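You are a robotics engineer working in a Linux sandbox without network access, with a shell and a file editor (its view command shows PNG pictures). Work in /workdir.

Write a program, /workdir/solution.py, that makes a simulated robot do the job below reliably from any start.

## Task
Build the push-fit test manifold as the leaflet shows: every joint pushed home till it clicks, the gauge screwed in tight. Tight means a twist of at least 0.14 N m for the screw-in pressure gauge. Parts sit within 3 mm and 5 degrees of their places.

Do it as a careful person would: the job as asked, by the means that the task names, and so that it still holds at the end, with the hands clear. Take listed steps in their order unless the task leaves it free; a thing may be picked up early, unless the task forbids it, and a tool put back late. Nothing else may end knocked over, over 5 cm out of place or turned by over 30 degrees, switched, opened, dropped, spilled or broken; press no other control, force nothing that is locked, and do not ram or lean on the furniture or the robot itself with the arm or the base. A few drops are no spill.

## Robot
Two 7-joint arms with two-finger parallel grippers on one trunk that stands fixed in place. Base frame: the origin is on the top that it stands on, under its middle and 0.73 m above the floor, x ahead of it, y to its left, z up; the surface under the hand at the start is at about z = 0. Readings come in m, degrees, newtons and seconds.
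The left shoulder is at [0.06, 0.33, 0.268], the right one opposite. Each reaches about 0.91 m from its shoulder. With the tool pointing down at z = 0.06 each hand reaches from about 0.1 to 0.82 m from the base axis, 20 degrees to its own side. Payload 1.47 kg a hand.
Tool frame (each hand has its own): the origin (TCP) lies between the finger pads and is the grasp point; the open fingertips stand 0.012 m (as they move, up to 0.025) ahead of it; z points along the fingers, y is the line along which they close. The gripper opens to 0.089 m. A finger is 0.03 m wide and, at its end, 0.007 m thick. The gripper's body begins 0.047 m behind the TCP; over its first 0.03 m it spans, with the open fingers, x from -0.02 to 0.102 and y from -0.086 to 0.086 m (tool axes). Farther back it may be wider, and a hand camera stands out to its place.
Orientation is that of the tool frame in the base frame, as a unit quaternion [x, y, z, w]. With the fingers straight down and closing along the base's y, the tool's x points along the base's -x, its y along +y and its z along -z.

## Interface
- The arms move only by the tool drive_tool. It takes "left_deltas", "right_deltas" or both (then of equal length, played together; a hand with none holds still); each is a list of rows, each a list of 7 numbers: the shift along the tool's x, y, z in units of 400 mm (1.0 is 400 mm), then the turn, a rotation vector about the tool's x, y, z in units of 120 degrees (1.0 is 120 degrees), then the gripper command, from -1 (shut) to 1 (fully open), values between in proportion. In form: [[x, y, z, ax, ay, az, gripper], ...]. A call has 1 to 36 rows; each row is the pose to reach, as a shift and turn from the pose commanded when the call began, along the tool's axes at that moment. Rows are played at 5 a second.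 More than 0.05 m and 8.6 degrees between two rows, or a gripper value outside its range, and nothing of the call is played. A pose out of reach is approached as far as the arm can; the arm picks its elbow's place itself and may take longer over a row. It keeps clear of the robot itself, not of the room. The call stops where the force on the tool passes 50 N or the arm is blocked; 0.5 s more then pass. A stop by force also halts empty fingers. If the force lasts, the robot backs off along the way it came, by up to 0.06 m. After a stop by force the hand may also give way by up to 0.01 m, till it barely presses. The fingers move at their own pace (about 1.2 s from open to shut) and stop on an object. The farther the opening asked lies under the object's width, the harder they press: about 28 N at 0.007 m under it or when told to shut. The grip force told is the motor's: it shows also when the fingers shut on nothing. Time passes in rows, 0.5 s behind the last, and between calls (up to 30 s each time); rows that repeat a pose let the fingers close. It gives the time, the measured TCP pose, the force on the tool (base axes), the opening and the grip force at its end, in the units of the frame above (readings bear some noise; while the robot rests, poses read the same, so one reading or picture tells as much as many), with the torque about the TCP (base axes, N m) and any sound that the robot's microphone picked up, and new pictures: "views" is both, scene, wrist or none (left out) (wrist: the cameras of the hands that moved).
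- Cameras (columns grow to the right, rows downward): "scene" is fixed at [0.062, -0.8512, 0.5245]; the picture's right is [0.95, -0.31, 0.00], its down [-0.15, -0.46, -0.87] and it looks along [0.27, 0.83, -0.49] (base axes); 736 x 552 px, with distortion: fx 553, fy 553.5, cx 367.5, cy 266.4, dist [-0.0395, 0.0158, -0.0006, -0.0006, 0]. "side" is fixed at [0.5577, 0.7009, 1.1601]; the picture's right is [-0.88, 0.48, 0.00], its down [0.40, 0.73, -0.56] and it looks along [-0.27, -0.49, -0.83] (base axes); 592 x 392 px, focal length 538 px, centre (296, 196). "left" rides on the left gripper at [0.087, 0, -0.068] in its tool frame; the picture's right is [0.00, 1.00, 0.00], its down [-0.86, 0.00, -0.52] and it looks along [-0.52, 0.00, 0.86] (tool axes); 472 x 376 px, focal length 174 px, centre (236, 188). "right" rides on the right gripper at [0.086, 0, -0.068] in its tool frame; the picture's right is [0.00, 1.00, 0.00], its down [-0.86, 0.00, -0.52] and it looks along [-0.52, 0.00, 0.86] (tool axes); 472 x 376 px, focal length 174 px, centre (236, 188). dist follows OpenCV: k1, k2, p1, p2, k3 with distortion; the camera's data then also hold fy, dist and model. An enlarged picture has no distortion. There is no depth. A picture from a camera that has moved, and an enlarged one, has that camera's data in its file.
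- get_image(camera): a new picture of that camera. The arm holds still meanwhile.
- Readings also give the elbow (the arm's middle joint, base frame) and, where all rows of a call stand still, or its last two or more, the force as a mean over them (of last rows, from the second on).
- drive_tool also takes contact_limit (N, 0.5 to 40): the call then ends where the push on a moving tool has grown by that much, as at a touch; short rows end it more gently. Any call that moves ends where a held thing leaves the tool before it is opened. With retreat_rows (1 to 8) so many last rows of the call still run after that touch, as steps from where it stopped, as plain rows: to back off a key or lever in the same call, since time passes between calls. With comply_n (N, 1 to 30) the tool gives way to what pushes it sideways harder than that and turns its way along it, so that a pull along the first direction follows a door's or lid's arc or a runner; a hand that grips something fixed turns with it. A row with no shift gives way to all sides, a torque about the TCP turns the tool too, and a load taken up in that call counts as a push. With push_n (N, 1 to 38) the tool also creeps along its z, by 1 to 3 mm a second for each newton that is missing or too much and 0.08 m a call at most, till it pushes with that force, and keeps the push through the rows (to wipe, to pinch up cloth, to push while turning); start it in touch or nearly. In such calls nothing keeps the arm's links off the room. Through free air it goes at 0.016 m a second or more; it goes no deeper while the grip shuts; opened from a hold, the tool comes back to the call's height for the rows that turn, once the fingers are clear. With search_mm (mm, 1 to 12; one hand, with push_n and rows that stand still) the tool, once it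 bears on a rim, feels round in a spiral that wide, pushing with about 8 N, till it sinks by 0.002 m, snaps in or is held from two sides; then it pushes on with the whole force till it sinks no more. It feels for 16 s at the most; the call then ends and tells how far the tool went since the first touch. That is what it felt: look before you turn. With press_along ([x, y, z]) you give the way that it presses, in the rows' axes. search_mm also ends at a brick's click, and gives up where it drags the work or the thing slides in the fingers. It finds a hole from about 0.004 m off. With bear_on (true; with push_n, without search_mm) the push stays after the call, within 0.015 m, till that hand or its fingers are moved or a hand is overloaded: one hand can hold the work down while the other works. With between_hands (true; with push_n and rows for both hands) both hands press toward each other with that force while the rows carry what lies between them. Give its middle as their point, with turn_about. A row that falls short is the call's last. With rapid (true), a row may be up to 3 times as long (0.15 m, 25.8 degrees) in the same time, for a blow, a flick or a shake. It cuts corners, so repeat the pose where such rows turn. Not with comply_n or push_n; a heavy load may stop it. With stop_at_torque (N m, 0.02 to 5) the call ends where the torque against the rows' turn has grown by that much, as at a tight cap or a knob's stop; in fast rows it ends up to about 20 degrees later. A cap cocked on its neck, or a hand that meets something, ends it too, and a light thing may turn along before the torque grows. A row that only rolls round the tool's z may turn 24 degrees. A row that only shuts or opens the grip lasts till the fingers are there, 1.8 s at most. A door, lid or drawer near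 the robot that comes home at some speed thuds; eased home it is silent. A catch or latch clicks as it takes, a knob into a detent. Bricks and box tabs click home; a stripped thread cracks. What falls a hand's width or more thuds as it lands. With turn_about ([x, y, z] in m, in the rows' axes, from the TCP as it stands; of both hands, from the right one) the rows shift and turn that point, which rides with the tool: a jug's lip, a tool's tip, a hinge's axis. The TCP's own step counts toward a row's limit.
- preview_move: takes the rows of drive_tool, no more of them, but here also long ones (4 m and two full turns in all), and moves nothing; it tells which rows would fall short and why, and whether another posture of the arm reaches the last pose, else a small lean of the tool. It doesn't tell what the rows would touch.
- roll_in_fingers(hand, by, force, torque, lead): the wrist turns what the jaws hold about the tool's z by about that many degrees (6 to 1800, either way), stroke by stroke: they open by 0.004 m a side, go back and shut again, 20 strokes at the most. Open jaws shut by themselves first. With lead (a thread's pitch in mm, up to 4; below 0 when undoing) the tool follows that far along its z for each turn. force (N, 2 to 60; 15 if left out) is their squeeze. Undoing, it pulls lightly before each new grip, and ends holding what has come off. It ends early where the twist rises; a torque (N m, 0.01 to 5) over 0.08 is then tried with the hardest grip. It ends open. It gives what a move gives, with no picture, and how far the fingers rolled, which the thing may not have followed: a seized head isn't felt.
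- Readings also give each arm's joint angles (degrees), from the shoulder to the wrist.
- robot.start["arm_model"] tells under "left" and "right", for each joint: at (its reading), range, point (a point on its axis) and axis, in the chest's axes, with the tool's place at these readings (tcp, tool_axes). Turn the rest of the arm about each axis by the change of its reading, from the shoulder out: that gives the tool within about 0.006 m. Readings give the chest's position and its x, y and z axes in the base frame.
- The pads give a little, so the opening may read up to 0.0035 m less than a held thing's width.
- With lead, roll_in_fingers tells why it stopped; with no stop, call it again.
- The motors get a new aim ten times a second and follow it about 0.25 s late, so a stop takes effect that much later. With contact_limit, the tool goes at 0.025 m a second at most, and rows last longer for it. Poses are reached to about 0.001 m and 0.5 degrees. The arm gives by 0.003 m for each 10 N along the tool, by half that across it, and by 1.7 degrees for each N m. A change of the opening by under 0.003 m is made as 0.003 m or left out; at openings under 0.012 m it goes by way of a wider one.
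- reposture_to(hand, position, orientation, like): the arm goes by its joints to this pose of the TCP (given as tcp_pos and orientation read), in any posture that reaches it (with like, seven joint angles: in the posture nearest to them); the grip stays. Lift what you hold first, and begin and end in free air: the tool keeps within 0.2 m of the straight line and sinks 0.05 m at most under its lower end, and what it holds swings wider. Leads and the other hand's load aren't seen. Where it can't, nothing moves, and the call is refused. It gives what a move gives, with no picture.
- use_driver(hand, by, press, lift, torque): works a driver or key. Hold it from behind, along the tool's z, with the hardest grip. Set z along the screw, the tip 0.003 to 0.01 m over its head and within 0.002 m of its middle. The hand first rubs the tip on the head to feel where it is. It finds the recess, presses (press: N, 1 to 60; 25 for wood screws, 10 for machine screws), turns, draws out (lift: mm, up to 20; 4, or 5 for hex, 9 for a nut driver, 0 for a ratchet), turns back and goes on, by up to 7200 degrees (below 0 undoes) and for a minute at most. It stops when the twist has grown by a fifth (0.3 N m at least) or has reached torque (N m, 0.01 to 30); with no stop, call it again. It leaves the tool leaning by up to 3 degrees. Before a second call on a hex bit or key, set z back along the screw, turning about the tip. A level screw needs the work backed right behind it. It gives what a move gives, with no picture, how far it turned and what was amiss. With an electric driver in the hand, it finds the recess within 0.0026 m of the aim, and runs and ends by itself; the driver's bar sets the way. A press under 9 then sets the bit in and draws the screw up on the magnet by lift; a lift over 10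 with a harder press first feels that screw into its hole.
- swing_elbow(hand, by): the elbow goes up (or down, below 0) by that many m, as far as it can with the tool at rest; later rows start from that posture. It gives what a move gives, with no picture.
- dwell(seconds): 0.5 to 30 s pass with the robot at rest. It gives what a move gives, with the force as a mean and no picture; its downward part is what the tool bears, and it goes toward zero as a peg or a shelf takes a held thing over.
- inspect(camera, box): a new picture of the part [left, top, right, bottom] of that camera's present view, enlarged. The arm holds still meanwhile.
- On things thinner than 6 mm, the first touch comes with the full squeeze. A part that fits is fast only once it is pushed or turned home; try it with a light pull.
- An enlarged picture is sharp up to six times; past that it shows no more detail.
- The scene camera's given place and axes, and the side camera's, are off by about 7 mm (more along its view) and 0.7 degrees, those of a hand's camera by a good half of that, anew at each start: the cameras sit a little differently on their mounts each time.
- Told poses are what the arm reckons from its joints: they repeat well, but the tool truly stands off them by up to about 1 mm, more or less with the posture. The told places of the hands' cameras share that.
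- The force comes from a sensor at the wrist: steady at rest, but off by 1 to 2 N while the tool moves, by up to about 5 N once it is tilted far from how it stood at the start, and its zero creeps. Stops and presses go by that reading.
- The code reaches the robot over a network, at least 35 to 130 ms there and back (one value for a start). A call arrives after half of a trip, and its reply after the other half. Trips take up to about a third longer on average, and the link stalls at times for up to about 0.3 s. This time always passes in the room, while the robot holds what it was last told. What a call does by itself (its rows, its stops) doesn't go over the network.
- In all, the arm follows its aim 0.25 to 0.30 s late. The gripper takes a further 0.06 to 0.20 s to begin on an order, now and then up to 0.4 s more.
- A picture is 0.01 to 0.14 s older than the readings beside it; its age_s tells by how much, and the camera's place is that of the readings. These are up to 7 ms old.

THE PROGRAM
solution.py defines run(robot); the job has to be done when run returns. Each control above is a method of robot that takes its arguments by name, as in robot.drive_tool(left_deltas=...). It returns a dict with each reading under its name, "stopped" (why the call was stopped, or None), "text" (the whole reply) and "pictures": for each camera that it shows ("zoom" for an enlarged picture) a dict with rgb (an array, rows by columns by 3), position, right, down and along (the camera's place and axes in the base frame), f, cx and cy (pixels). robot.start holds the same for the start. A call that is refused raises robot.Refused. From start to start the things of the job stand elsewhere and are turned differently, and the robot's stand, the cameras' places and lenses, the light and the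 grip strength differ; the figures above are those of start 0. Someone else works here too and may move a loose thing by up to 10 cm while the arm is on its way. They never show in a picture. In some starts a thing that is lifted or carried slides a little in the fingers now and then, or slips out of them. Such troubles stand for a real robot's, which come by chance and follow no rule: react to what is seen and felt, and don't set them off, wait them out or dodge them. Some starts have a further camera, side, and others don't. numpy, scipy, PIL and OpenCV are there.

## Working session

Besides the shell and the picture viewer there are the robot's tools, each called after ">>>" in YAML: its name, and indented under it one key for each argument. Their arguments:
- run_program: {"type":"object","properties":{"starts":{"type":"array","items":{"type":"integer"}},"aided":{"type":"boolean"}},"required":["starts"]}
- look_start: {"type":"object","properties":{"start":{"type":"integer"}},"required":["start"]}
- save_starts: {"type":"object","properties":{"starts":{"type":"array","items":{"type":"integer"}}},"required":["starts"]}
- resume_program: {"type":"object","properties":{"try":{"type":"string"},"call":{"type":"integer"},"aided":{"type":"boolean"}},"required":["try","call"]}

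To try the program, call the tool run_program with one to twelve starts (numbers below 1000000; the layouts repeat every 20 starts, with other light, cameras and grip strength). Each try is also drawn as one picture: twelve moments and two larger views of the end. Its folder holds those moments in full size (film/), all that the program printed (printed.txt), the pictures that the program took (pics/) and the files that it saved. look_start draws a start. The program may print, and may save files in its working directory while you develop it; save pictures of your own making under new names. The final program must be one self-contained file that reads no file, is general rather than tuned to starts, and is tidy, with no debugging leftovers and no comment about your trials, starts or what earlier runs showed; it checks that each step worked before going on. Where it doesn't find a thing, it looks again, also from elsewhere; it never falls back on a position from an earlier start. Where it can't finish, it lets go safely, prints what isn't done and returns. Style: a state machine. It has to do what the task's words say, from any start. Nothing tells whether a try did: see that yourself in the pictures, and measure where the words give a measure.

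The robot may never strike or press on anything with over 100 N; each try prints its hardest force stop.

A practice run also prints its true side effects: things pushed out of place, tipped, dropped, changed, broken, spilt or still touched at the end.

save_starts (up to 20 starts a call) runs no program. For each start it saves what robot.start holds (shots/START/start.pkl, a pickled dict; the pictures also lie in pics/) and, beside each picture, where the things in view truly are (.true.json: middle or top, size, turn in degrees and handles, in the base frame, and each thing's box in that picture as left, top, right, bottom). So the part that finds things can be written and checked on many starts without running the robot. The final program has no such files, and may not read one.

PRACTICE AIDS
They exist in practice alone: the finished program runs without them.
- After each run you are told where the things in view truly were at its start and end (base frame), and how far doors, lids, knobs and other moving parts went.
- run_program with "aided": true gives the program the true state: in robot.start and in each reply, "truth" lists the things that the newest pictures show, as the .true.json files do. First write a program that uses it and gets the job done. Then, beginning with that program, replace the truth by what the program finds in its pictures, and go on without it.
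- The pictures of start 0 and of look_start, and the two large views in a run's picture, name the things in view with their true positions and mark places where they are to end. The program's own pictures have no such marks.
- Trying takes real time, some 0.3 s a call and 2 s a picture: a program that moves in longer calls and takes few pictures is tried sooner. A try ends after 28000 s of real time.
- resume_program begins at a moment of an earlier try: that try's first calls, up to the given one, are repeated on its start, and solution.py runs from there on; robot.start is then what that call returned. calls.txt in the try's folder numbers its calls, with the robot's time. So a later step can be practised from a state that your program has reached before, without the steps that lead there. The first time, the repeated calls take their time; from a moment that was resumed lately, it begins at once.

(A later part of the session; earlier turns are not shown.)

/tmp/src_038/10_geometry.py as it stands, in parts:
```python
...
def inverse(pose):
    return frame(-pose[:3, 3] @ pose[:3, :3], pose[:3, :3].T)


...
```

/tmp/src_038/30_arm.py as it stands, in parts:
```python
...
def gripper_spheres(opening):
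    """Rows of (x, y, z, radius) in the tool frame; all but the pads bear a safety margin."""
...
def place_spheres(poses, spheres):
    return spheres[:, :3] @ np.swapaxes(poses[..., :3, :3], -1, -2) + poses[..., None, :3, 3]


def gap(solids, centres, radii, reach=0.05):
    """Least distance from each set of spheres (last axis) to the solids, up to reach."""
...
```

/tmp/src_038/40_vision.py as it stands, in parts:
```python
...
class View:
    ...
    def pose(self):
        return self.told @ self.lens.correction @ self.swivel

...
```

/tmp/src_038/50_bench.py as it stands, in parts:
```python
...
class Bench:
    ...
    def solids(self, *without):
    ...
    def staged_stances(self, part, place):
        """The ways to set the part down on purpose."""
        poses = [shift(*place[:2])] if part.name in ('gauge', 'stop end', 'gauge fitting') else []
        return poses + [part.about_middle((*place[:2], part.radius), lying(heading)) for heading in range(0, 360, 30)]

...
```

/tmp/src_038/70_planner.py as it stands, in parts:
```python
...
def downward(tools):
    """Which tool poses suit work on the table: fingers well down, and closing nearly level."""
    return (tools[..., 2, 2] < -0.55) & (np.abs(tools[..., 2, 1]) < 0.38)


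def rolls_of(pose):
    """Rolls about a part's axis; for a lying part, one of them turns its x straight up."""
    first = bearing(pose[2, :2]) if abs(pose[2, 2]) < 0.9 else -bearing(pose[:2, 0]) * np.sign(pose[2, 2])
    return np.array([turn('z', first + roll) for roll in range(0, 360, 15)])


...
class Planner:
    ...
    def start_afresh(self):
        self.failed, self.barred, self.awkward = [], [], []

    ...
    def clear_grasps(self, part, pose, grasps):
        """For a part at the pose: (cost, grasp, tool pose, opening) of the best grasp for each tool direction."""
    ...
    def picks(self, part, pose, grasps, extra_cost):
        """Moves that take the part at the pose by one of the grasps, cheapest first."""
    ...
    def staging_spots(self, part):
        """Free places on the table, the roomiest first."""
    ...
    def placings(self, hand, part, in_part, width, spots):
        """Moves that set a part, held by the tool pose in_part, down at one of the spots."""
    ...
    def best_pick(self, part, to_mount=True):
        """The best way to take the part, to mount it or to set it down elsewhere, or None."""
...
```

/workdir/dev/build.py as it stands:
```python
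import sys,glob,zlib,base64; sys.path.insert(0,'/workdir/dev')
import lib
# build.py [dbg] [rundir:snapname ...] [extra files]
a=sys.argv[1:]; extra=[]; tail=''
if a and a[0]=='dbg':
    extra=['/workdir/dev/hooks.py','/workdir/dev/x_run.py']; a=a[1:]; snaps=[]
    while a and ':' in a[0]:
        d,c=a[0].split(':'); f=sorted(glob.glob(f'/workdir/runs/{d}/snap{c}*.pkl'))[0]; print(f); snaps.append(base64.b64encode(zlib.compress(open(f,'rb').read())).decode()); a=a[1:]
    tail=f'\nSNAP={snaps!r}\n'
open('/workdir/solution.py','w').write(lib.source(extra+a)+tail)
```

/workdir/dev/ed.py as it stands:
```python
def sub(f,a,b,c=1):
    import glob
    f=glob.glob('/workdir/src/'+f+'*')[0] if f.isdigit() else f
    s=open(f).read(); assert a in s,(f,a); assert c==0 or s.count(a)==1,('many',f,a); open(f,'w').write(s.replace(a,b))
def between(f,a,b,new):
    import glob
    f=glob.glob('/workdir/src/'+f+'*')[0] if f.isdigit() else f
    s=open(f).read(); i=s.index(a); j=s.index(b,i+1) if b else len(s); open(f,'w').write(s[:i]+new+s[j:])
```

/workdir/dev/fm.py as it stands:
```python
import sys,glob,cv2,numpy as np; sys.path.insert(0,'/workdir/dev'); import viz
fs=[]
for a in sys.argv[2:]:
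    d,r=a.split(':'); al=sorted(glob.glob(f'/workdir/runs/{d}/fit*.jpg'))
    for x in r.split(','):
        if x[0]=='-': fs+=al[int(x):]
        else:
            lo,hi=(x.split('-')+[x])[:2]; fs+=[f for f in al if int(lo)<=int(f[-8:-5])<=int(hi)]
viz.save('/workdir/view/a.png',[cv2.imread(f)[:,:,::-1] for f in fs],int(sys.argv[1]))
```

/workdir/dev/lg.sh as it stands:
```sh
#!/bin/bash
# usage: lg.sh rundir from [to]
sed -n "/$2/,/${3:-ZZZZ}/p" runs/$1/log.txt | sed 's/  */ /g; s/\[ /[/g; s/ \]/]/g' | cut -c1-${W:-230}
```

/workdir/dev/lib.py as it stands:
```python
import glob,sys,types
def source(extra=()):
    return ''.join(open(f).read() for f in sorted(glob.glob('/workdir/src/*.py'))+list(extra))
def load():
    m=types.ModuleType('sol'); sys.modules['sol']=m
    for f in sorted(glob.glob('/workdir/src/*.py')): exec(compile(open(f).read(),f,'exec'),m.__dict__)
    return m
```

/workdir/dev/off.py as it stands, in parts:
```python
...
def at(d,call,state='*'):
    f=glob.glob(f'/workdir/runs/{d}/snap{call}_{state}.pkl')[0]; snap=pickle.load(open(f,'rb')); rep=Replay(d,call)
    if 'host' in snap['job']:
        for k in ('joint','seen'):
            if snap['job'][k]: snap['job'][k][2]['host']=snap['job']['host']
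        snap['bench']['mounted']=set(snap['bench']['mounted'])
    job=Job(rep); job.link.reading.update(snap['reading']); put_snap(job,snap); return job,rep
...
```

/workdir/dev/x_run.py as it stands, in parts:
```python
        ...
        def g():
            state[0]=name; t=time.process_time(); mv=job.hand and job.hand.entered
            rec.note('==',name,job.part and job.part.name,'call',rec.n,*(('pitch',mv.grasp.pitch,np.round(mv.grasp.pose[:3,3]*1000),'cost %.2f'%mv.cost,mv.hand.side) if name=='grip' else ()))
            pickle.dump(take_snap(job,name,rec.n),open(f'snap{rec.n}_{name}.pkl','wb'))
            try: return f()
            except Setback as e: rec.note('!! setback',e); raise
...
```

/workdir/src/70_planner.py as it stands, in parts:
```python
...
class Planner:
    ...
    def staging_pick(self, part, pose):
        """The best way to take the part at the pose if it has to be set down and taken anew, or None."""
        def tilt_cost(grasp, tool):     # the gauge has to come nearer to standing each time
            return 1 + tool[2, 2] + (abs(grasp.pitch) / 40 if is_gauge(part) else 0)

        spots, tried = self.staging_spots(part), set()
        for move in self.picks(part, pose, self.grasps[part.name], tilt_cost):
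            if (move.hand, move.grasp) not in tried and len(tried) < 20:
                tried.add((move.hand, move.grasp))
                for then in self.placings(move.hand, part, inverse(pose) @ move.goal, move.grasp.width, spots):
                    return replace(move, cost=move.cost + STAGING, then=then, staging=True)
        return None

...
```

```bash
cd /workdir; W=190 dev/lg.sh 038_start231 "== align gauge call" "== release gauge call" | grep -v "in_tool" | head -90
```

```text
== align gauge call 268
 fit 54 gauge fitting support 0.79 moved [0. 0.1 -0.4] [0. 0. 0.] at [215.7 -0.8 161.6] lean 0.0
 fit 54 gauge fitting support 0.48 moved [0. 0.1 -0.4] [0. 0. 0.] at [215.7 -0.8 161.6] lean 0.0
 fit 55 gauge support 0.55 moved [-0.1 0.2 1.6] [-1. 1. 0.] at [215.3 -0.8 218.9] lean 1.4
 fit 55 gauge support 0.50 moved [-0.1 0.2 1.6] [-1. 1. 0.] at [215.3 -0.8 218.9] lean 1.4
271 drive l 2 t 469.6 [214.8 -1. 244.6] F [-0.2 0.5 -0.8] T [-0.07 -0.04 -0.01] w 0.0493 27.3 
 end-mouth [0.2 -0.1 7.7] aimed [0. 0. 8.] lean 0.2
 fit 56 gauge fitting support 0.77 moved [-0.2 -0.2 -0.6] [0. 0. 0.] at [215.5 -1.1 161.4] lean 0.0
 fit 56 gauge fitting support 0.49 moved [-0.2 -0.2 -0.6] [0. 0. 0.] at [215.5 -1.1 161.4] lean 0.0
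 fit 57 gauge support 0.56 moved [-0.1 -0. -0.7] [0.2 -0.2 0.] at [215.9 -0.9 209.7] lean 0.1
 fit 57 gauge support 0.49 moved [-0.1 -0. -0.7] [0.2 -0.2 0.] at [215.9 -0.9 209.7] lean 0.1
== seat gauge call 273
274 drive l 2 t 472.2 [214.7 -0.9 240.] F [0.1 0.7 -0.9] T [-0.1 0.02 0.] w 0.0493 27.6 
 end-mouth [0.2 0.3 2.7] aimed [0. 0. 3.] lean 0.1
275 drive l 10 {'contact_limit': 9} t 475.1 [215.1 -0.7 235.3] F [-0.3 1.5 0.5] T [-0.14 0.02 -0.01] w 0.0493 27.0 stopped in row 10 (left hand): the force on the tool changed by as much as 
 end-mouth [0.6 0.4 -2.] aimed [0. 0. -6.] lean 0.1
276 drive l 2 t 476.1 [215.1 -1.8 240.] F [-0.1 0.4 -0.7] T [-0.06 -0.03 -0.01] w 0.0493 27.2 
 end-mouth [0.6 -0.6 2.7] aimed [1.5 -0. 3.] lean 0.1
277 drive l 10 {'contact_limit': 9} t 479.1 [215.2 -0.9 235.1] F [-0.6 2.5 0.2] T [-0.08 0.03 -0.03] w 0.0493 26.9 stopped in row 10 (left hand): the force on the tool changed by as much as 
 end-mouth [0.7 0.3 -2.2] aimed [1.5 -0. -6.] lean 0.2
278 drive l 2 t 480.1 [216.5 0.5 239.9] F [-0.1 0.5 -0.9] T [-0.07 -0.02 -0.01] w 0.0493 26.7 
 end-mouth [2. 1.7 2.6] aimed [0.8 1.3 3.] lean 0.0
279 drive l 10 {'contact_limit': 9} t 483.2 [215.3 -0.4 235.3] F [-0.7 0.8 0.4] T [-0.04 0.01 -0.02] w 0.0493 26.7 stopped in row 10 (left hand): the force on the tool changed by as much as 
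 end-mouth [0.7 0.7 -2.] aimed [0.8 1.3 -6.] lean 0.1
280 drive l 2 t 484.2 [215.2 0.9 240.] F [0. 0.7 -0.7] T [-0.09 0. -0.01] w 0.0493 27.5 
 end-mouth [0.6 2. 2.7] aimed [-0.8 1.3 3.] lean 0.1
281 drive l 10 {'contact_limit': 9} t 486.8 [214.9 -0.1 235.3] F [-0.1 0.3 7.] T [0.04 0. -0.01] w 0.0493 26.7 
 end-mouth [0.4 1. -2.] aimed [-0.8 1.3 -6.] lean 0.1
282 drive l 2 t 488.0 [214. -0.1 239.8] F [0. 0.5 -0.9] T [-0.07 0. -0.02] w 0.0493 27.2 
 end-mouth [-0.6 1. 2.5] aimed [-1.5 0. 3.] lean 0.1
283 drive l 10 {'contact_limit': 9} t 491.0 [214.5 -0.7 235.3] F [0.5 1.1 0.5] T [-0.07 -0.01 -0.02] w 0.0493 27.3 stopped in row 10 (left hand): the force on the tool changed by as much as 
 end-mouth [0.1 0.6 -2.] aimed [-1.5 0. -6.] lean 0.3
284 drive l 2 t 492.0 [212.8 -2.1 240.4] F [0.1 0.8 0.1] T [-0.07 -0.01 -0.01] w 0.0493 27.0 
 end-mouth [-1.8 -1.2 3.1] aimed [-0.8 -1.3 3.] lean 0.5
285 drive l 10 {'contact_limit': 9} t 493.9 [213.1 -2.5 240.4] F [-0.2 0.8 0.8] T [-0.07 0.01 -0.02] w 0.0493 27.1 stopped in row 7 (left hand): the force on the tool changed by as much as w
 end-mouth [-1.5 -1.6 3.1] aimed [-0.8 -1.3 -6.] lean 0.5
286 drive l 2 t 495.0 [216.1 -1.6 240.1] F [0.1 0.6 -1.] T [-0.08 0. -0.01] w 0.0493 27.5 
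 end-mouth [1.3 -0.4 2.8] aimed [0.8 -1.3 3.] lean 0.4
287 drive l 10 {'contact_limit': 9} t 497.2 [216. -1.5 238.4] F [-0.7 1.7 0.6] T [-0.01 0.01 0.] w 0.0493 27.0 stopped in row 8 (left hand): the force on the tool changed by as much as was a
 end-mouth [1.2 -0.3 1.1] aimed [0.8 -1.3 -6.] lean 0.4
!! setback the gauge does not go in
== recover gauge call 287
288 drive r 1 t 498.1 [285.1 -120.5 294.] F [-0.8 0.6 -0.1] T [-0.04 -0.04 -0.05] w 0.0403 0.0 
289 drive l 3 t 499.3 [214.9 -2.1 253.6] F [0. 0.5 -1.] T [-0.08 0. -0.01] w 0.0493 27.0 
290 drive l 1 t 500.1 [213.6 -1.3 254.4] F [-0.2 0.4 -0.6] T [-0.07 -0.03 -0.01] w 0.0493 27.7 
 fit 58 gauge support 0.63 moved [-0.1 0.3 -0.5] [-0.8 0.8 -0.] at [214.1 -1.4 218.9] lean 2.1
== carry gauge call 291
292 repos r 0 t 503.7 [219.8 -520.2 429.6] F [0.5 0.4 0.2] T [-0.08 0.06 0.03] w 0.0403 0.0 [-44 -29 0 109 -7 112 150] 
293 drive r 1 t 504.6 [220.2 -520. 429.6] F [0.6 0.7 0.6] T [-0.11 0.07 0.03] w 0.0403 0.0 
294 repos l 0 t 505.4 [214.8 -1.8 252.8] F [0.1 0.4 -1.] T [-0.06 0. -0.01] w 0.0493 27.3 [66 -20 0 133 -3 69 113] 
295 drive l 1 t 506.3 [214.7 -1.8 253.] F [-0.1 0.6 -1.] T [-0.09 -0.02 -0.01] w 0.0493 26.7 
 fit 59 gauge support 0.63 moved [0.5 -0.4 -0.] [0.1 -0.1 -0.] at [216.4 -1.4 217.5] lean 0.1
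297 repos r 0 t 510.3 [198.1 -164. 390.9] F [-0.6 0.7 -0.1] T [-0.09 -0.06 -0.05] w 0.0403 0.1 [3 -73 0 148 39 96 106] 
298 drive r 1 t 511.1 [198.3 -164.3 390.8] F [-0.4 0.6 -0.1] T [-0.08 -0.05 -0.04] w 0.0403 0.0 
== align gauge call 298
 fit 60 gauge fitting support 0.79 moved [0.2 0. -0.1] [0. 0. 0.] at [215.9 -0.9 161.9] lean 0.0
 fit 60 gauge fitting support 0.79 moved [0.2 0. -0.1] [0. 0. 0.] at [215.9 -0.9 161.9] lean 0.0
 fit 61 gauge support 0.63 moved [-1. -0.8 -1.6] [0.5 -0.4 0.] at [215.4 -2.2 215.9] lean 0.6
 fit 61 gauge support 0.68 moved [-1. -0.8 -1.6] [0.5 -0.4 0.] at [215.4 -2.2 215.9] lean 0.6
301 drive l 2 t 513.8 [215.3 0. 247.6] F [-0.1 0.5 -0.9] T [-0.06 -0.02 -0.02] w 0.0493 27.1 
 end-mouth [-0.1 -0.1 7.7] aimed [0. -0. 8.] lean 0.3
 fit 62 gauge fitting support 0.78 moved [0.1 -0.1 -0.3] [0. 0. 0.] at [215.8 -1. 161.7] lean 0.0
 fit 62 gauge fitting support 0.80 moved [0.1 -0.1 -0.3] [0. 0. 0.] at [215.8 -1. 161.7] lean 0.0
 fit 63 gauge support 0.63 moved [0.2 -0. -0.] [0.1 -0.1 0.] at [216. -1. 210.6] lean 0.3
 fit 63 gauge support 0.69 moved [0.2 -0. -0.] [0.1 -0.1 0.] at [216. -1. 210.6] lean 0.3
== seat gauge call 303
304 drive l 2 t 516.3 [215.4 -0.2 241.8] F [-0.3 0.6 -0.6] T [-0.09 -0.04 -0.01] w 0.0493 27.2 
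 end-mouth [0.4 -0.1 2.1] aimed [0. -0. 3.] lean 0.2
305 drive l 10 {'contact_limit': 9} t 519.0 [215.1 -0.6 235.4] F [-0.8 1.8 3.9] T [0.02 0.09 -0.02] w 0.0493 27.6 
 end-mouth [-0. -0.4 -4.3] aimed [0. -0. -6.] lean 0.1
== screw gauge call 305
306 repos r 0 t 520.7 [219.4 -520.9 429.7] F [0.2 0.7 0.2] T [-0.11 0.05 0.04] w 0.0403 0.1 [-43 -29 0 109 -7 112 150] 
307 drive r 1 t 521.6 [219.8 -520.2 429.7] F [0.3 0.6 0.5] T [-0.09 0.03 0.04] w 0.0403 0.0 
308 roll_ l 0 {'by': 1800, 'lead': 1.4, 'torque': 0.2, 'force': 25} t 583.0 [214.4 -0.1 230.4] F [-0.2 0.5 -0.1] T [-0.07 -0.03 -0.01] w 0.0719 0.0 ['fingers rolled: 1030.0', 'strokes: 6']
309 roll_ l 0 {'by': 1800, 'lead': 1.4, 'torque': 0.2, 'force': 25} t 635.3 [215.7 -0.2 228.8] F [-0.2 0.7 -0.3] T [-0.1 -0.03 -0.01] w 0.0728 0.0 the twist at the wrist rose to the torque a
== release gauge call 309
```

```bash
cd /workdir/dev; cat > /tmp/t.py <<'EOF'
import sys; sys.path.insert(0,'/workdir/dev')
from off import *
for call,state in ((37,'approach'),(52,'approach'),(64,'approach')):
    job,rep=at('038_start230',call,state)
    p=job.part; P=job.planner
    print(call,np.round(p.pose[:3,3]*1000,1),np.round(p.pose[:3,2],2),np.round(p.pose[:3,0],2),'early',job.early)
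    ch=P.clear_grasps(p,p.pose,P.grasps[p.name]); print(' clear',len(ch),[(round(c,2),g.pitch,g.aside>0) for c,g,t,o in ch[:14]])
    pk=P.picks(p,p.pose,P.grasps[p.name],lambda g,t:1+t[2,2]); print(' picks',len(pk),[(m.hand.side[0],round(m.cost,2),m.grasp.pitch) for m in pk[:14]])
    t=time.time(); m=P.best_pick(p,False); print(' best',m and (m.cost,m.hand.side,m.grasp.pitch),time.time()-t,len(P.awkward))
    P.start_afresh(); m=P.best_pick(p,True); print(' best mount',m and (m.cost,m.hand.side,m.grasp.pitch,m.staging),time.time()-t,len(P.awkward))
    print(' spots',np.round(P.staging_spots(p),2).tolist())
EOF
python /tmp/t.py; grep -h "approach\b.*shut-off\|grip shut-off\|^!!" ../runs/032_start170/log.txt
```

```text
37 [ 369.2 -322.2   17.9] [-0.26 -0.96 -0.12] [ 0.91 -0.2  -0.37] early True
 clear 50 [(np.float64(0.28), 105, False), (np.float64(0.28), -105, False), (np.float64(0.28), 120, False), (np.float64(0.28), -120, False), (np.float64(0.3), 120, True), (np.float64(0.3), -120, True), (np.float64(0.31), 60, True), (np.float64(0.31), -60, True), (np.float64(0.32), 135, False), (np.float64(0.32), 60, False), (np.float64(0.32), 150, False), (np.float64(0.32), 75, False), (np.float64(0.32), -45, False), (np.float64(0.32), -60, False)]
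 picks 150 [('l', np.float64(0.38), -105), ('l', np.float64(0.39), 105), ('l', np.float64(0.46), -120), ('l', np.float64(0.48), -120), ('l', np.float64(0.5), 120), ('l', np.float64(0.53), 120), ('l', np.float64(0.56), 105), ('r', np.float64(0.6), 120), ('l', np.float64(0.63), -105), ('l', np.float64(0.64), 120), ('l', np.float64(0.65), 120), ('l', np.float64(0.66), 105), ('l', np.float64(0.67), -105), ('r', np.float64(0.69), 120)]
 best (np.float64(3.1800608482410273), 'left', -105) 0.7371072769165039 0
 best mount (np.float64(1.2488129817511964), 'right', -60, False) 1.422224760055542 0
 spots [[0.16, 0.1, 0.0], [0.52, 0.54, 0.0], [0.54, -0.36, 0.0], [0.16, 0.54, 0.0], [0.36, 0.56, 0.0]]
52 [ 369.2 -322.3   19.1] [-0.27 -0.96 -0.08] [ 0.89 -0.21 -0.4 ] early True
 clear 65 [(np.float64(0.27), 105, False), (np.float64(0.27), 120, False), (np.float64(0.27), 135, False), (np.float64(0.27), -45, False), (np.float64(0.27), -105, False), (np.float64(0.27), -120, False), (np.float64(0.28), 60, False), (np.float64(0.28), -60, False), (np.float64(0.29), 150, False), (np.float64(0.3), 105, True), (np.float64(0.3), 135, True), (np.float64(0.3), 90, True), (np.float64(0.3), 75, True), (np.float64(0.3), 150, True)]
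 picks 182 [('l', np.float64(0.4), -105), ('l', np.float64(0.49), 105), ('l', np.float64(0.51), -120), ('l', np.float64(0.54), -120), ('r', np.float64(0.58), -120), ('l', np.float64(0.62), 120), ('l', np.float64(0.65), 105), ('r', np.float64(0.65), 120), ('l', np.float64(0.66), -105), ('l', np.float64(0.66), 120), ('r', np.float64(0.66), -120), ('l', np.float64(0.68), -120), ('l', np.float64(0.7), -120), ('r', np.float64(0.73), 120)]
 best None 0.9002799987792969 0
 best mount (np.float64(1.025420036072293), 'right', -60, False) 1.666126012802124 0
 spots [[0.16, 0.1, 0.0], [0.52, 0.54, 0.0], [0.54, -0.36, 0.0], [0.16, 0.54, 0.0], [0.36, 0.56, 0.0]]
64 [ 367.7 -322.1   19.4] [-0.27 -0.96 -0.09] [ 0.9  -0.22 -0.38] early True
 clear 69 [(np.float64(0.27), 120, False), (np.float64(0.27), 60, False), (np.float64(0.27), 105, False), (np.float64(0.27), 135, False), (np.float64(0.27), -105, False), (np.float64(0.27), -60, False), (np.float64(0.27), -120, False), (np.float64(0.27), -45, False), (np.float64(0.28), 150, False), (np.float64(0.3), 120, True), (np.float64(0.3), 150, True), (np.float64(0.3), 75, True), (np.float64(0.3), 90, True), (np.float64(0.3), 60, True)]
 picks 197 [('l', np.float64(-0.04), -105), ('l', np.float64(0.43), -120), ('l', np.float64(0.46), -120), ('l', np.float64(0.49), 105), ('r', np.float64(0.59), 120), ('l', np.float64(0.62), -105), ('l', np.float64(0.62), 120), ('l', np.float64(0.63), -105), ('l', np.float64(0.64), -120), ('l', np.float64(0.65), 105), ('l', np.float64(0.65), 120), ('l', np.float64(0.66), -120), ('r', np.float64(0.66), 120), ('l', np.float64(0.68), -105)]
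 best (np.float64(2.757220891625075), 'left', -105) 0.8168578147888184 0
 best mount (np.float64(1.2058202770648805), 'right', -60, False) 1.5716378688812256 0
 spots [[0.16, 0.1, 0.0], [0.52, 0.54, 0.0], [0.54, -0.36, 0.0], [0.16, 0.54, 0.0], [0.36, 0.56, 0.0]]
== approach shut-off valve call 37
== grip shut-off valve call 50 pitch -105 [-16.   0.   6.] cost 2.74 left
!! setback the yellow pipe slipped out
== approach shut-off valve call 341
== grip shut-off valve call 352 pitch -45 [-17.   0.  17.] cost 1.47 left
```

```bash
cd /workdir; W=190 dev/lg.sh 038_start231 "== approach stop end" "== carry stop end" | grep -v "in_tool\|resemblance" | head -50; echo; W=190 dev/lg.sh 038_start235 "== approach stop end" "== carry stop end" | grep -v "in_tool" | head -40
```

```text
== approach stop end call 462
463 repos l 0 t 893.5 [231.7 438.9 324.9] F [0.2 1.1 0.] T [-0.12 0.03 0.06] w 0.0264 0.0 [-36 -25 10 125 -5 113 122] 
464 repos l 0 t 895.0 [219.6 520.5 429.8] F [-0.2 0.6 -0.3] T [-0.08 -0.02 0.] w 0.0264 0.1 [-44 -30 0 109 -6 112 150] 
465 drive l 1 t 895.9 [219.9 520.3 429.6] F [-0.1 0.6 -0.2] T [-0.09 -0.01 0.] w 0.0264 0.0 
466 repos r 0 t 897.5 [172.9 -22. 334.9] F [-0.5 0.6 0.3] T [-0.1 -0.05 -0.02] w 0.0465 0.2 [28 -61 25 149 38 66 160] 
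467 repos r 0 t 899.1 [135.3 -68.4 126.2] F [0.2 0.8 0.9] T [-0.15 0.03 0.02] w 0.0465 0.0 [2 -79 66 157 63 89 158] 
468 drive r 1 t 899.9 [134.7 -67.1 126.1] F [0.1 0.7 0.7] T [-0.11 0.02 0.02] w 0.0465 0.0 
 fit 101 stop end support 0.84 moved [-0.1 0.5 -0.1] [0.2 -0.2 -0.7] at [134. -67.5 -0.1] lean 0.3
 fit 102 stop end support 0.83 moved [-0.2 -0.5 -0.2] [0.2 -0.2 0.] at [134. -67.6 -0.1] lean 0.3
 fit 103 stop end support 0.53 moved [-0.3 -0.3 0.1] [0. -0.1 -0.7] at [132.1 -69.4 31.1] lean 179.6
== grip stop end call 469 pitch 0 [-0. 0. 26.] cost 1.55 right
470 drive r 5 t 902.8 [133.5 -67.8 61.3] F [0.1 0.7 0.7] T [-0.11 0.01 0.01] w 0.0465 0.0 
 fit 104 stop end support 0.84 moved [0.3 0.2 -0.7] [0.4 -0.3 0.7] at [134.3 -67.3 -0.6] lean 0.9
 fit 104 stop end support 0.84 moved [0.3 0.2 -0.7] [0.4 -0.3 0.7] at [134.3 -67.3 -0.6] lean 0.9
472 drive r 1 t 904.2 [134. -67.8 54.2] F [0.2 0.6 0.9] T [-0.1 0.03 0.01] w 0.0465 0.1 
473 drive r 10 {'contact_limit': 6} t 906.5 [133.7 -67.9 36.4] F [0.2 1.1 0.6] T [-0.17 0.01 0.01] w 0.0465 0.1 ["right hand out of reach, approached as far as the arm can: row 8 (row 8: the
!! setback the fingers met something on their way down to the stop end
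== recover stop end call 473
474 drive r 4 t 907.9 [133.8 -67.7 60.5] F [0.2 1.1 0.5] T [-0.16 0.02 0.01] w 0.0465 0.1 
475 drive r 4 t 909.3 [132.9 -68.2 126.5] F [0. 1. 0.7] T [-0.15 0. 0.] w 0.0465 0.0 
476 drive l 1 t 910.2 [220. 520.2 429.6] F [-0.3 0.9 -0.3] T [-0.12 -0.03 0.01] w 0.0264 0.0 
== search stop end call 476
== approach stop end call 476
477 repos r 0 t 916.3 [95.1 -91.9 101.4] F [0.5 1. 0.8] T [-0.12 0.03 0.03] w 0.0465 0.0 [13 -44 61 157 46 75 143] 
478 repos r 0 t 917.7 [110.8 -80.3 279.9] F [0.3 0.8 0.5] T [-0.1 0.04 0.02] w 0.0465 0.2 [14 -46 40 134 29 101 148] 
479 repos r 0 t 920.3 [300. 108.9 515.1] F [-0.1 1.1 0.2] T [-0.15 -0.03 0.05] w 0.0465 0.1 [-40 3 85 82 40 91 57] 
480 repos r 0 t 923.0 [245.4 -251.7 544.] F [-0.1 1.3 0.5] T [-0.14 -0.06 0.12] w 0.0465 0.1 [-133 19 139 87 32 142 -32] 
481 repos r 0 t 925.6 [73.4 -140.9 274.8] F [0.3 0.7 0.6] T [-0.14 0.04 -0.01] w 0.0465 0.0 [-42 72 164 155 -31 100 -60] 
482 repos r 0 t 927.3 [133.5 -68.7 127.8] F [0.3 1. 0.5] T [-0.16 0.04 0.01] w 0.0465 0.1 [-35 78 115 158 -63 87 -55] 
483 drive r 1 t 928.2 [133.4 -68.8 128.] F [0.3 0.9 0.4] T [-0.15 0.05 0.01] w 0.0465 0.0 
 fit 105 stop end support 0.85 moved [-0.6 0. -0.1] [-0. -0.3 -16.9] at [134.7 -67.3 0.1] lean 1.1
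 fit 106 stop end support 0.85 moved [0.3 0.1 -0.1] [0.1 -0.3 0.] at [134.6 -67.4 -0.1] lean 0.3
 fit 107 stop end support 0.57 moved [-0.6 -0.1 0.1] [-0. -0. -1.] at [131.8 -67.5 31.3] lean 178.9
== grip stop end call 484 pitch 0 [-0. 0. 28.] cost 1.64 right
485 drive r 5 t 930.4 [133.5 -67.2 63.3] F [0.4 1.1 0.3] T [-0.17 0.06 0.01] w 0.0465 0.2 
 fit 108 stop end support 0.83 moved [0.4 -0.1 -0.7] [0. -0.4 -9.5] at [135.1 -67.4 -0.5] lean 1.5
 fit 108 stop end support 0.85 moved [0.4 -0.1 -0.7] [0. -0.4 -9.5] at [135.1 -67.4 -0.5] lean 1.5
487 drive r 1 t 931.6 [134.7 -67.3 55.6] F [0.4 1.3 0.9] T [-0.19 0.04 0.01] w 0.0465 0.0 
488 drive r 10 {'contact_limit': 6} t 934.2 [134.3 -67.2 27.8] F [0. 0.7 0.5] T [-0.13 0. 0.01] w 0.0465 0.0 
489 drive r 1 t 935.9 [134.2 -67.3 27.8] F [0.1 0.8 0.8] T [-0.16 0.02 0.01] w 0.026 27.9 
490 drive r 5 t 937.5 [134.1 -67.6 62.4] F [0.2 0.8 0.3] T [-0.12 0.01 0.] w 0.026 28.0 
491 drive r 4 t 938.9 [132.2 -67.9 127.6] F [0.4 1.2 0.5] T [-0.18 0.05 0.] w 0.026 27.7 
 fit 109 stop end support 0.65 moved [-0.6 -0.4 -0.3] [-0. 1. 0.] at [132.5 -68.3 99.] lean 0.5
== carry stop end call 492

== approach stop end call 445
446 repos r 0 t 866.3 [444.2 -177.2 256.5] F [0.8 -0.1 0.2] T [0.03 0.08 0.04] w 0.0465 0.1 [-5 16 15 95 19 104 114] 
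447 repos r 0 t 868.0 [219. -480.3 430.3] F [0.3 -0.4 0.6] T [0.06 0.04 0.] w 0.0465 0.0 [-36 -34 -1 112 -6 115 157] 
448 drive r 1 t 868.8 [219.4 -480. 430.3] F [0.6 -0.2 0.4] T [0.04 0.07 0.02] w 0.0465 0.0 
449 repos l 0 t 870.7 [381.9 -15.3 540.7] F [-1.2 -1.8 -3.2] T [-0.46 0.21 0.04] w 0.0273 0.1 [12 -7 2 117 97 102 67] 
450 repos l 0 t 872.8 [218.5 -298.1 120.] F [-0.5 -0.7 -1.3] T [0.09 0.05 -0.07] w 0.0273 0.1 [67 54 -2 57 29 84 59] 
451 drive l 1 t 874.0 [218.9 -298.5 120.3] F [0.2 -0.3 -1.1] T [0.05 0.12 -0.04] w 0.0465 0.0 
 fit 113 stop end support 0.72 moved [2.9 -0.3 -0.5] [0. 0.1 -0.2] at [176.9 -297.6 -0.4] lean 0.1
 resemblance 0.08 approach
 fit 114 stop end support 0.68 moved [0. -0.4 -0.4] [-0. -1.7 2.4] at [160. -298. 13.] lean 88.3
 resemblance 0.12 approach
 fit 115 stop end support 0.45 moved [1.9 -0.5 -0.1] [0. -0. -0.3] at [173.8 -298.3 30.9] lean 179.9
 resemblance -0.15 approach
== grip stop end call 452 pitch -30 [-10. 0. 30.] cost 1.39 left
453 drive l 5 t 876.3 [187.5 -297.1 64.7] F [0.3 -0.6 -0.8] T [0.08 0.1 -0.06] w 0.0465 0.1 
 fit 116 stop end support 0.72 moved [-0.1 -0. -1.] [-0. 0.2 -0.] at [176.8 -297.6 -0.9] lean 0.3
 fit 116 stop end support 0.75 moved [-0.1 -0. -1.] [-0. 0.2 -0.] at [176.8 -297.6 -0.9] lean 0.3
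 resemblance -0.19 grip
455 drive l 1 t 877.5 [187.5 -297.8 56.4] F [0.6 -0.3 -1.2] T [0.04 0.18 -0.04] w 0.0465 0.0 
456 drive l 10 {'contact_limit': 6} t 880.1 [187.5 -297.3 28.2] F [0.3 -0.4 -1.1] T [0.06 0.14 -0.05] w 0.0465 0.0 
457 drive l 1 t 881.8 [187.3 -297.3 28.6] F [0.3 -0.5 -0.9] T [0.07 0.12 -0.06] w 0.0 20.8 
!! setback the fingers closed to 0 mm on the stop end
== recover stop end call 457
458 drive r 1 t 882.6 [220.3 -480. 430.4] F [0.7 0. 0.4] T [0.02 0.08 0.01] w 0.0465 0.1 
459 drive l 1 t 884.2 [187.4 -297.6 28.1] F [0.2 -0.5 -1.3] T [0.06 0.13 -0.06] w 0.0465 0.0 
460 drive l 6 t 886.0 [187.4 -297.4 64.4] F [0.5 -0.4 -1.3] T [0.06 0.18 -0.06] w 0.0465 0.0 
461 drive l 4 t 887.4 [219.8 -296.9 118.9] F [0.1 -0.4 -1.2] T [0.06 0.12 -0.05] w 0.0465 0.0 
== search stop end call 461
== approach stop end call 461
462 repos l 0 t 888.9 [215. -297.3 120.5] F [0.2 -0.4 -1.1] T [0.06 0.13 -0.07] w 0.0465 0.1 [67 53 -1 58 28 83 59] 
463 drive l 1 t 889.7 [215. -297.4 120.5] F [0.4 -0.4 -1.1] T [0.06 0.15 -0.06] w 0.0465 0.2 
 fit 117 stop end support 0.31 moved [-0.3 -0.2 0.1] [0. -0. -0.3] at [165.5 -304.7 0.2] lean 0.3
 resemblance -0.68 approach
 fit 118 stop end support 0.36 moved [-1.2 -0. 0.] [0. -0. -0.] at [150.3 -313.5 31.] lean 180.0
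 resemblance -0.18 approach
 fit 119 stop end support 0.29 moved [0.7 0.3 -0.] [0. 0. 0.1] at [145.4 -316.7 0.] lean 0.1
 resemblance -0.31 approach
!! setback the stop end is no longer where it was
== recover stop end call 464
465 drive l 1 t 891.1 [215. -297.4 120.5] F [0.3 -0.3 -1.3] T [0.05 0.15 -0.05] w 0.0465 0.1 
```

```bash
cd /workdir; python dev/fm.py 3 038_start235:113,116-117; W=190 dev/lg.sh 038_start235 "^465 drive" "== carry stop end" | grep -v "in_tool" | head -30
```

```text
465 drive l 1 t 891.1 [215. -297.4 120.5] F [0.3 -0.3 -1.3] T [0.05 0.15 -0.05] w 0.0465 0.1 
== search stop end call 465
466 repos l 0 t 893.1 [248.3 -248. 87.5] F [0.3 -0.3 -1.2] T [0.03 0.13 -0.04] w 0.0465 0.0 [60 39 4 88 29 61 85] 
467 repos l 0 t 894.1 [223.7 -271. 200.1] F [-0.1 0.5 -0.8] T [-0.09 0.06 0.01] w 0.0465 0.1 [66 29 3 85 20 65 90] 
468 drive l 1 t 894.9 [223.5 -271. 199.6] F [0.5 0. -1.] T [-0.02 0.12 -0.03] w 0.0465 0.0 
471 repos l 0 t 897.0 [266.9 -246.8 354.4] F [0.6 -0.3 -0.9] T [0.02 0.14 -0.06] w 0.0465 0.0 [61 29 2 60 19 90 94] 
472 repos l 0 t 899.7 [274.8 -332. 129.8] F [-0.2 -0.2 -0.4] T [0.03 -0.01 -0.02] w 0.0465 0.0 [71 55 3 51 -2 74 -1] 
473 drive l 1 t 900.5 [275.1 -331.9 130.1] F [0. -0.2 -0.5] T [0.03 0.02 -0.02] w 0.0465 0.2 
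 pin_down stop end [260. -279. 15.] True [258.7 -279.8 15.6] [0. -0.01 1.]
== approach stop end call 474
475 repos l 0 t 907.6 [259.1 -280.3 126.1] F [0.2 0. -0.5] T [0. 0.04 -0.02] w 0.0465 0.0 [39 52 52 75 -40 72 77] 
476 drive l 1 t 908.4 [258.9 -280.3 126.2] F [0.3 0. -0.5] T [0. 0.06 -0.02] w 0.0465 0.0 
 fit 120 stop end support 0.82 moved [-0.4 -0.3 -0.1] [-0.1 0.2 9.2] at [259.1 -280.3 0.] lean 0.6
 resemblance 0.60 approach
 fit 121 stop end support 0.58 moved [0.4 -0.3 0.] [0. 0. -0.5] at [261.5 -281.1 31.1] lean 179.4
 resemblance -0.25 approach
== grip stop end call 477 pitch 0 [-0. 0. 26.] cost 0.91 left
478 drive l 5 t 910.4 [259.4 -279.9 61.3] F [0.1 0.1 -0.5] T [-0.01 0.04 -0.02] w 0.0465 0.1 
 fit 122 stop end support 0.80 moved [-0.4 -0. -0.8] [0.1 0.4 4.7] at [258.8 -280.3 -0.6] lean 1.0
 fit 122 stop end support 0.82 moved [-0.4 -0. -0.8] [0.1 0.4 4.7] at [258.8 -280.3 -0.6] lean 1.0
 resemblance 0.34 grip
480 drive l 1 t 911.5 [259.6 -280.7 54.1] F [-0.1 0. -0.5] T [-0.01 0. -0.02] w 0.0465 0.0 
481 drive l 10 {'contact_limit': 6} t 914.2 [259.2 -280.1 25.5] F [0.1 0.1 -0.3] T [-0.01 0.02 -0.02] w 0.0465 0.1 
482 drive l 1 t 915.6 [259.2 -280.1 25.4] F [0.1 0. -0.4] T [0. 0.02 -0.02] w 0.0267 28.2 
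483 drive l 6 t 917.5 [259.1 -280.7 60.7] F [0. 0. -0.8] T [0. 0.01 -0.03] w 0.0267 27.3 
484 drive l 4 t 918.9 [260.4 -280.6 125.4] F [-0.1 0.2 -0.9] T [-0.02 0. -0.03] w 0.0267 27.3 
 fit 123 stop end support 0.73 moved [-1. 0.9 0.1] [1.1 4. -0.] at [259.1 -279.6 99.5] lean 5.1
== carry stop end call 485
```

View /workdir/view/a.png

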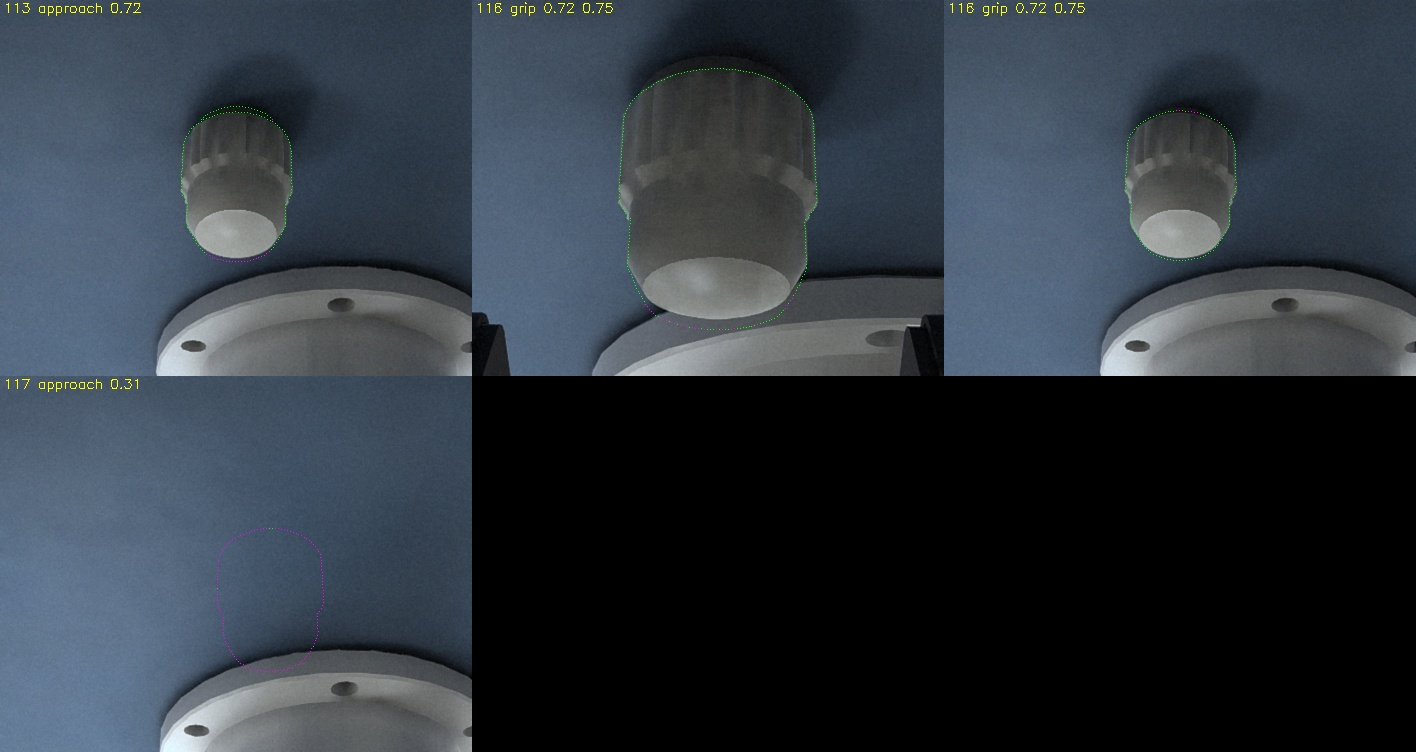

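```bash
cd /workdir/dev; cat > /tmp/t.py <<'EOF'
import sys; sys.path.insert(0,'/workdir/dev')
from off import *
job,rep=at('038_start230',52,'approach')
p=job.part; P=job.planner; spots=P.staging_spots(p)
pk=P.picks(p,p.pose,P.grasps[p.name],lambda g,t:1+t[2,2]); seen=set()
for m in pk:
    if (m.hand,m.grasp) in seen: continue
    seen.add((m.hand,m.grasp))
    in_part=inverse(p.pose)@m.goal
    stances=[s for pl in spots for s in job.bench.staged_stances(p,pl)]
    poses=np.reshape([s@r for s in stances for r in rolls_of(s)],(-1,4,4)); tools=poses@in_part; g=gripper_spheres(m.grasp.width+.016)
    k=downward(tools)&(np.abs(tools[:,2,1])<.13); k2=k&(poses[:,2,0]>-.3)
    gp=gap(job.bench.solids(p),place_spheres(tools[k2],g),g[:,3]) if k2.any() else np.array([-1])
    print(len(seen),m.hand.side[0],round(m.cost,2),m.grasp.pitch,m.grasp.aside>0,np.round(m.grasp.pose[:3,3]*1000),k.sum(),k2.sum(),round(gp.max()*1000,1),len(P.placings(m.hand,p,in_part,m.grasp.width,spots)))
    if len(seen)>32: break
EOF
python /tmp/t.py
```

```text
1 l 0.4 -105 False [-16.   0.   6.] 60 0 -1000 0
2 l 0.49 105 False [16.  0.  6.] 60 0 -1000 0
3 l 0.51 -120 True [-17.   0.  34.] 60 0 -1000 0
4 l 0.54 -120 False [-17.   0.   4.] 60 0 -1000 0
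5 r 0.58 -120 False [-17.   0.   4.] 60 0 -1000 0
6 l 0.62 120 True [17.  0. 34.] 60 0 -1000 0
7 r 0.65 120 False [17.  0.  4.] 60 0 -1000 0
8 l 0.66 120 False [17.  0.  4.] 60 0 -1000 0
9 r 0.66 -120 True [-17.   0.  34.] 60 0 -1000 0
10 r 0.73 120 True [17.  0. 34.] 60 0 -1000 0
11 r 0.8 135 False [17.  0.  3.] 60 0 -1000 0
12 l 0.8 -105 True [-16.   0.  36.] 60 0 -1000 0
13 r 0.82 135 True [16.  0. 34.] 60 0 -1000 0
14 l 0.89 105 True [16.  0. 36.] 60 0 -1000 0
15 r 0.91 60 False [17.  0. 14.] 60 0 -1000 0
16 l 0.92 135 False [17.  0.  3.] 60 0 -1000 0
17 l 0.93 135 True [16.  0. 34.] 60 0 -1000 0
18 r 0.94 -105 False [-16.   0.   6.] 60 0 -1000 0
19 r 0.98 105 False [16.  0.  6.] 60 0 -1000 0
20 r 1.03 -60 False [-17.   0.  14.] 60 0 -1000 0
21 r 1.03 150 False [14.  0. -3.] 0 0 -1000 0
22 l 1.04 150 False [14.  0. -3.] 0 0 -1000 0
23 r 1.04 -105 True [-19.   0.  35.] 60 60 3.0 43
24 r 1.04 150 True [13.  0. 33.] 0 0 -1000 0
25 r 1.05 105 True [19.  0. 35.] 60 60 3.0 36
26 r 1.06 -105 True [-16.   0.  36.] 60 0 -1000 0
27 r 1.07 75 True [16.  0. 44.] 60 0 -1000 0
28 l 1.07 150 True [13.  0. 33.] 0 0 -1000 0
29 r 1.07 -120 True [-20.   0.  36.] 60 60 3.3 29
30 r 1.09 105 True [16.  0. 36.] 60 0 -1000 0
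31 r 1.11 75 False [19.  0. 13.] 60 60 4.2 49
32 r 1.11 120 True [20.  0. 36.] 60 60 3.3 28
33 r 1.15 -75 True [-16.   0.  44.] 60 0 -1000 0
```

```bash
cd /workdir; python - <<'EOF'
import sys; sys.path.insert(0,'dev')
from ed import *
sub('70',"not in tried and len(tried) < 20:","not in tried and len(tried) < 80:")
EOF
python dev/build.py dbg
```

```text
(no output)
```

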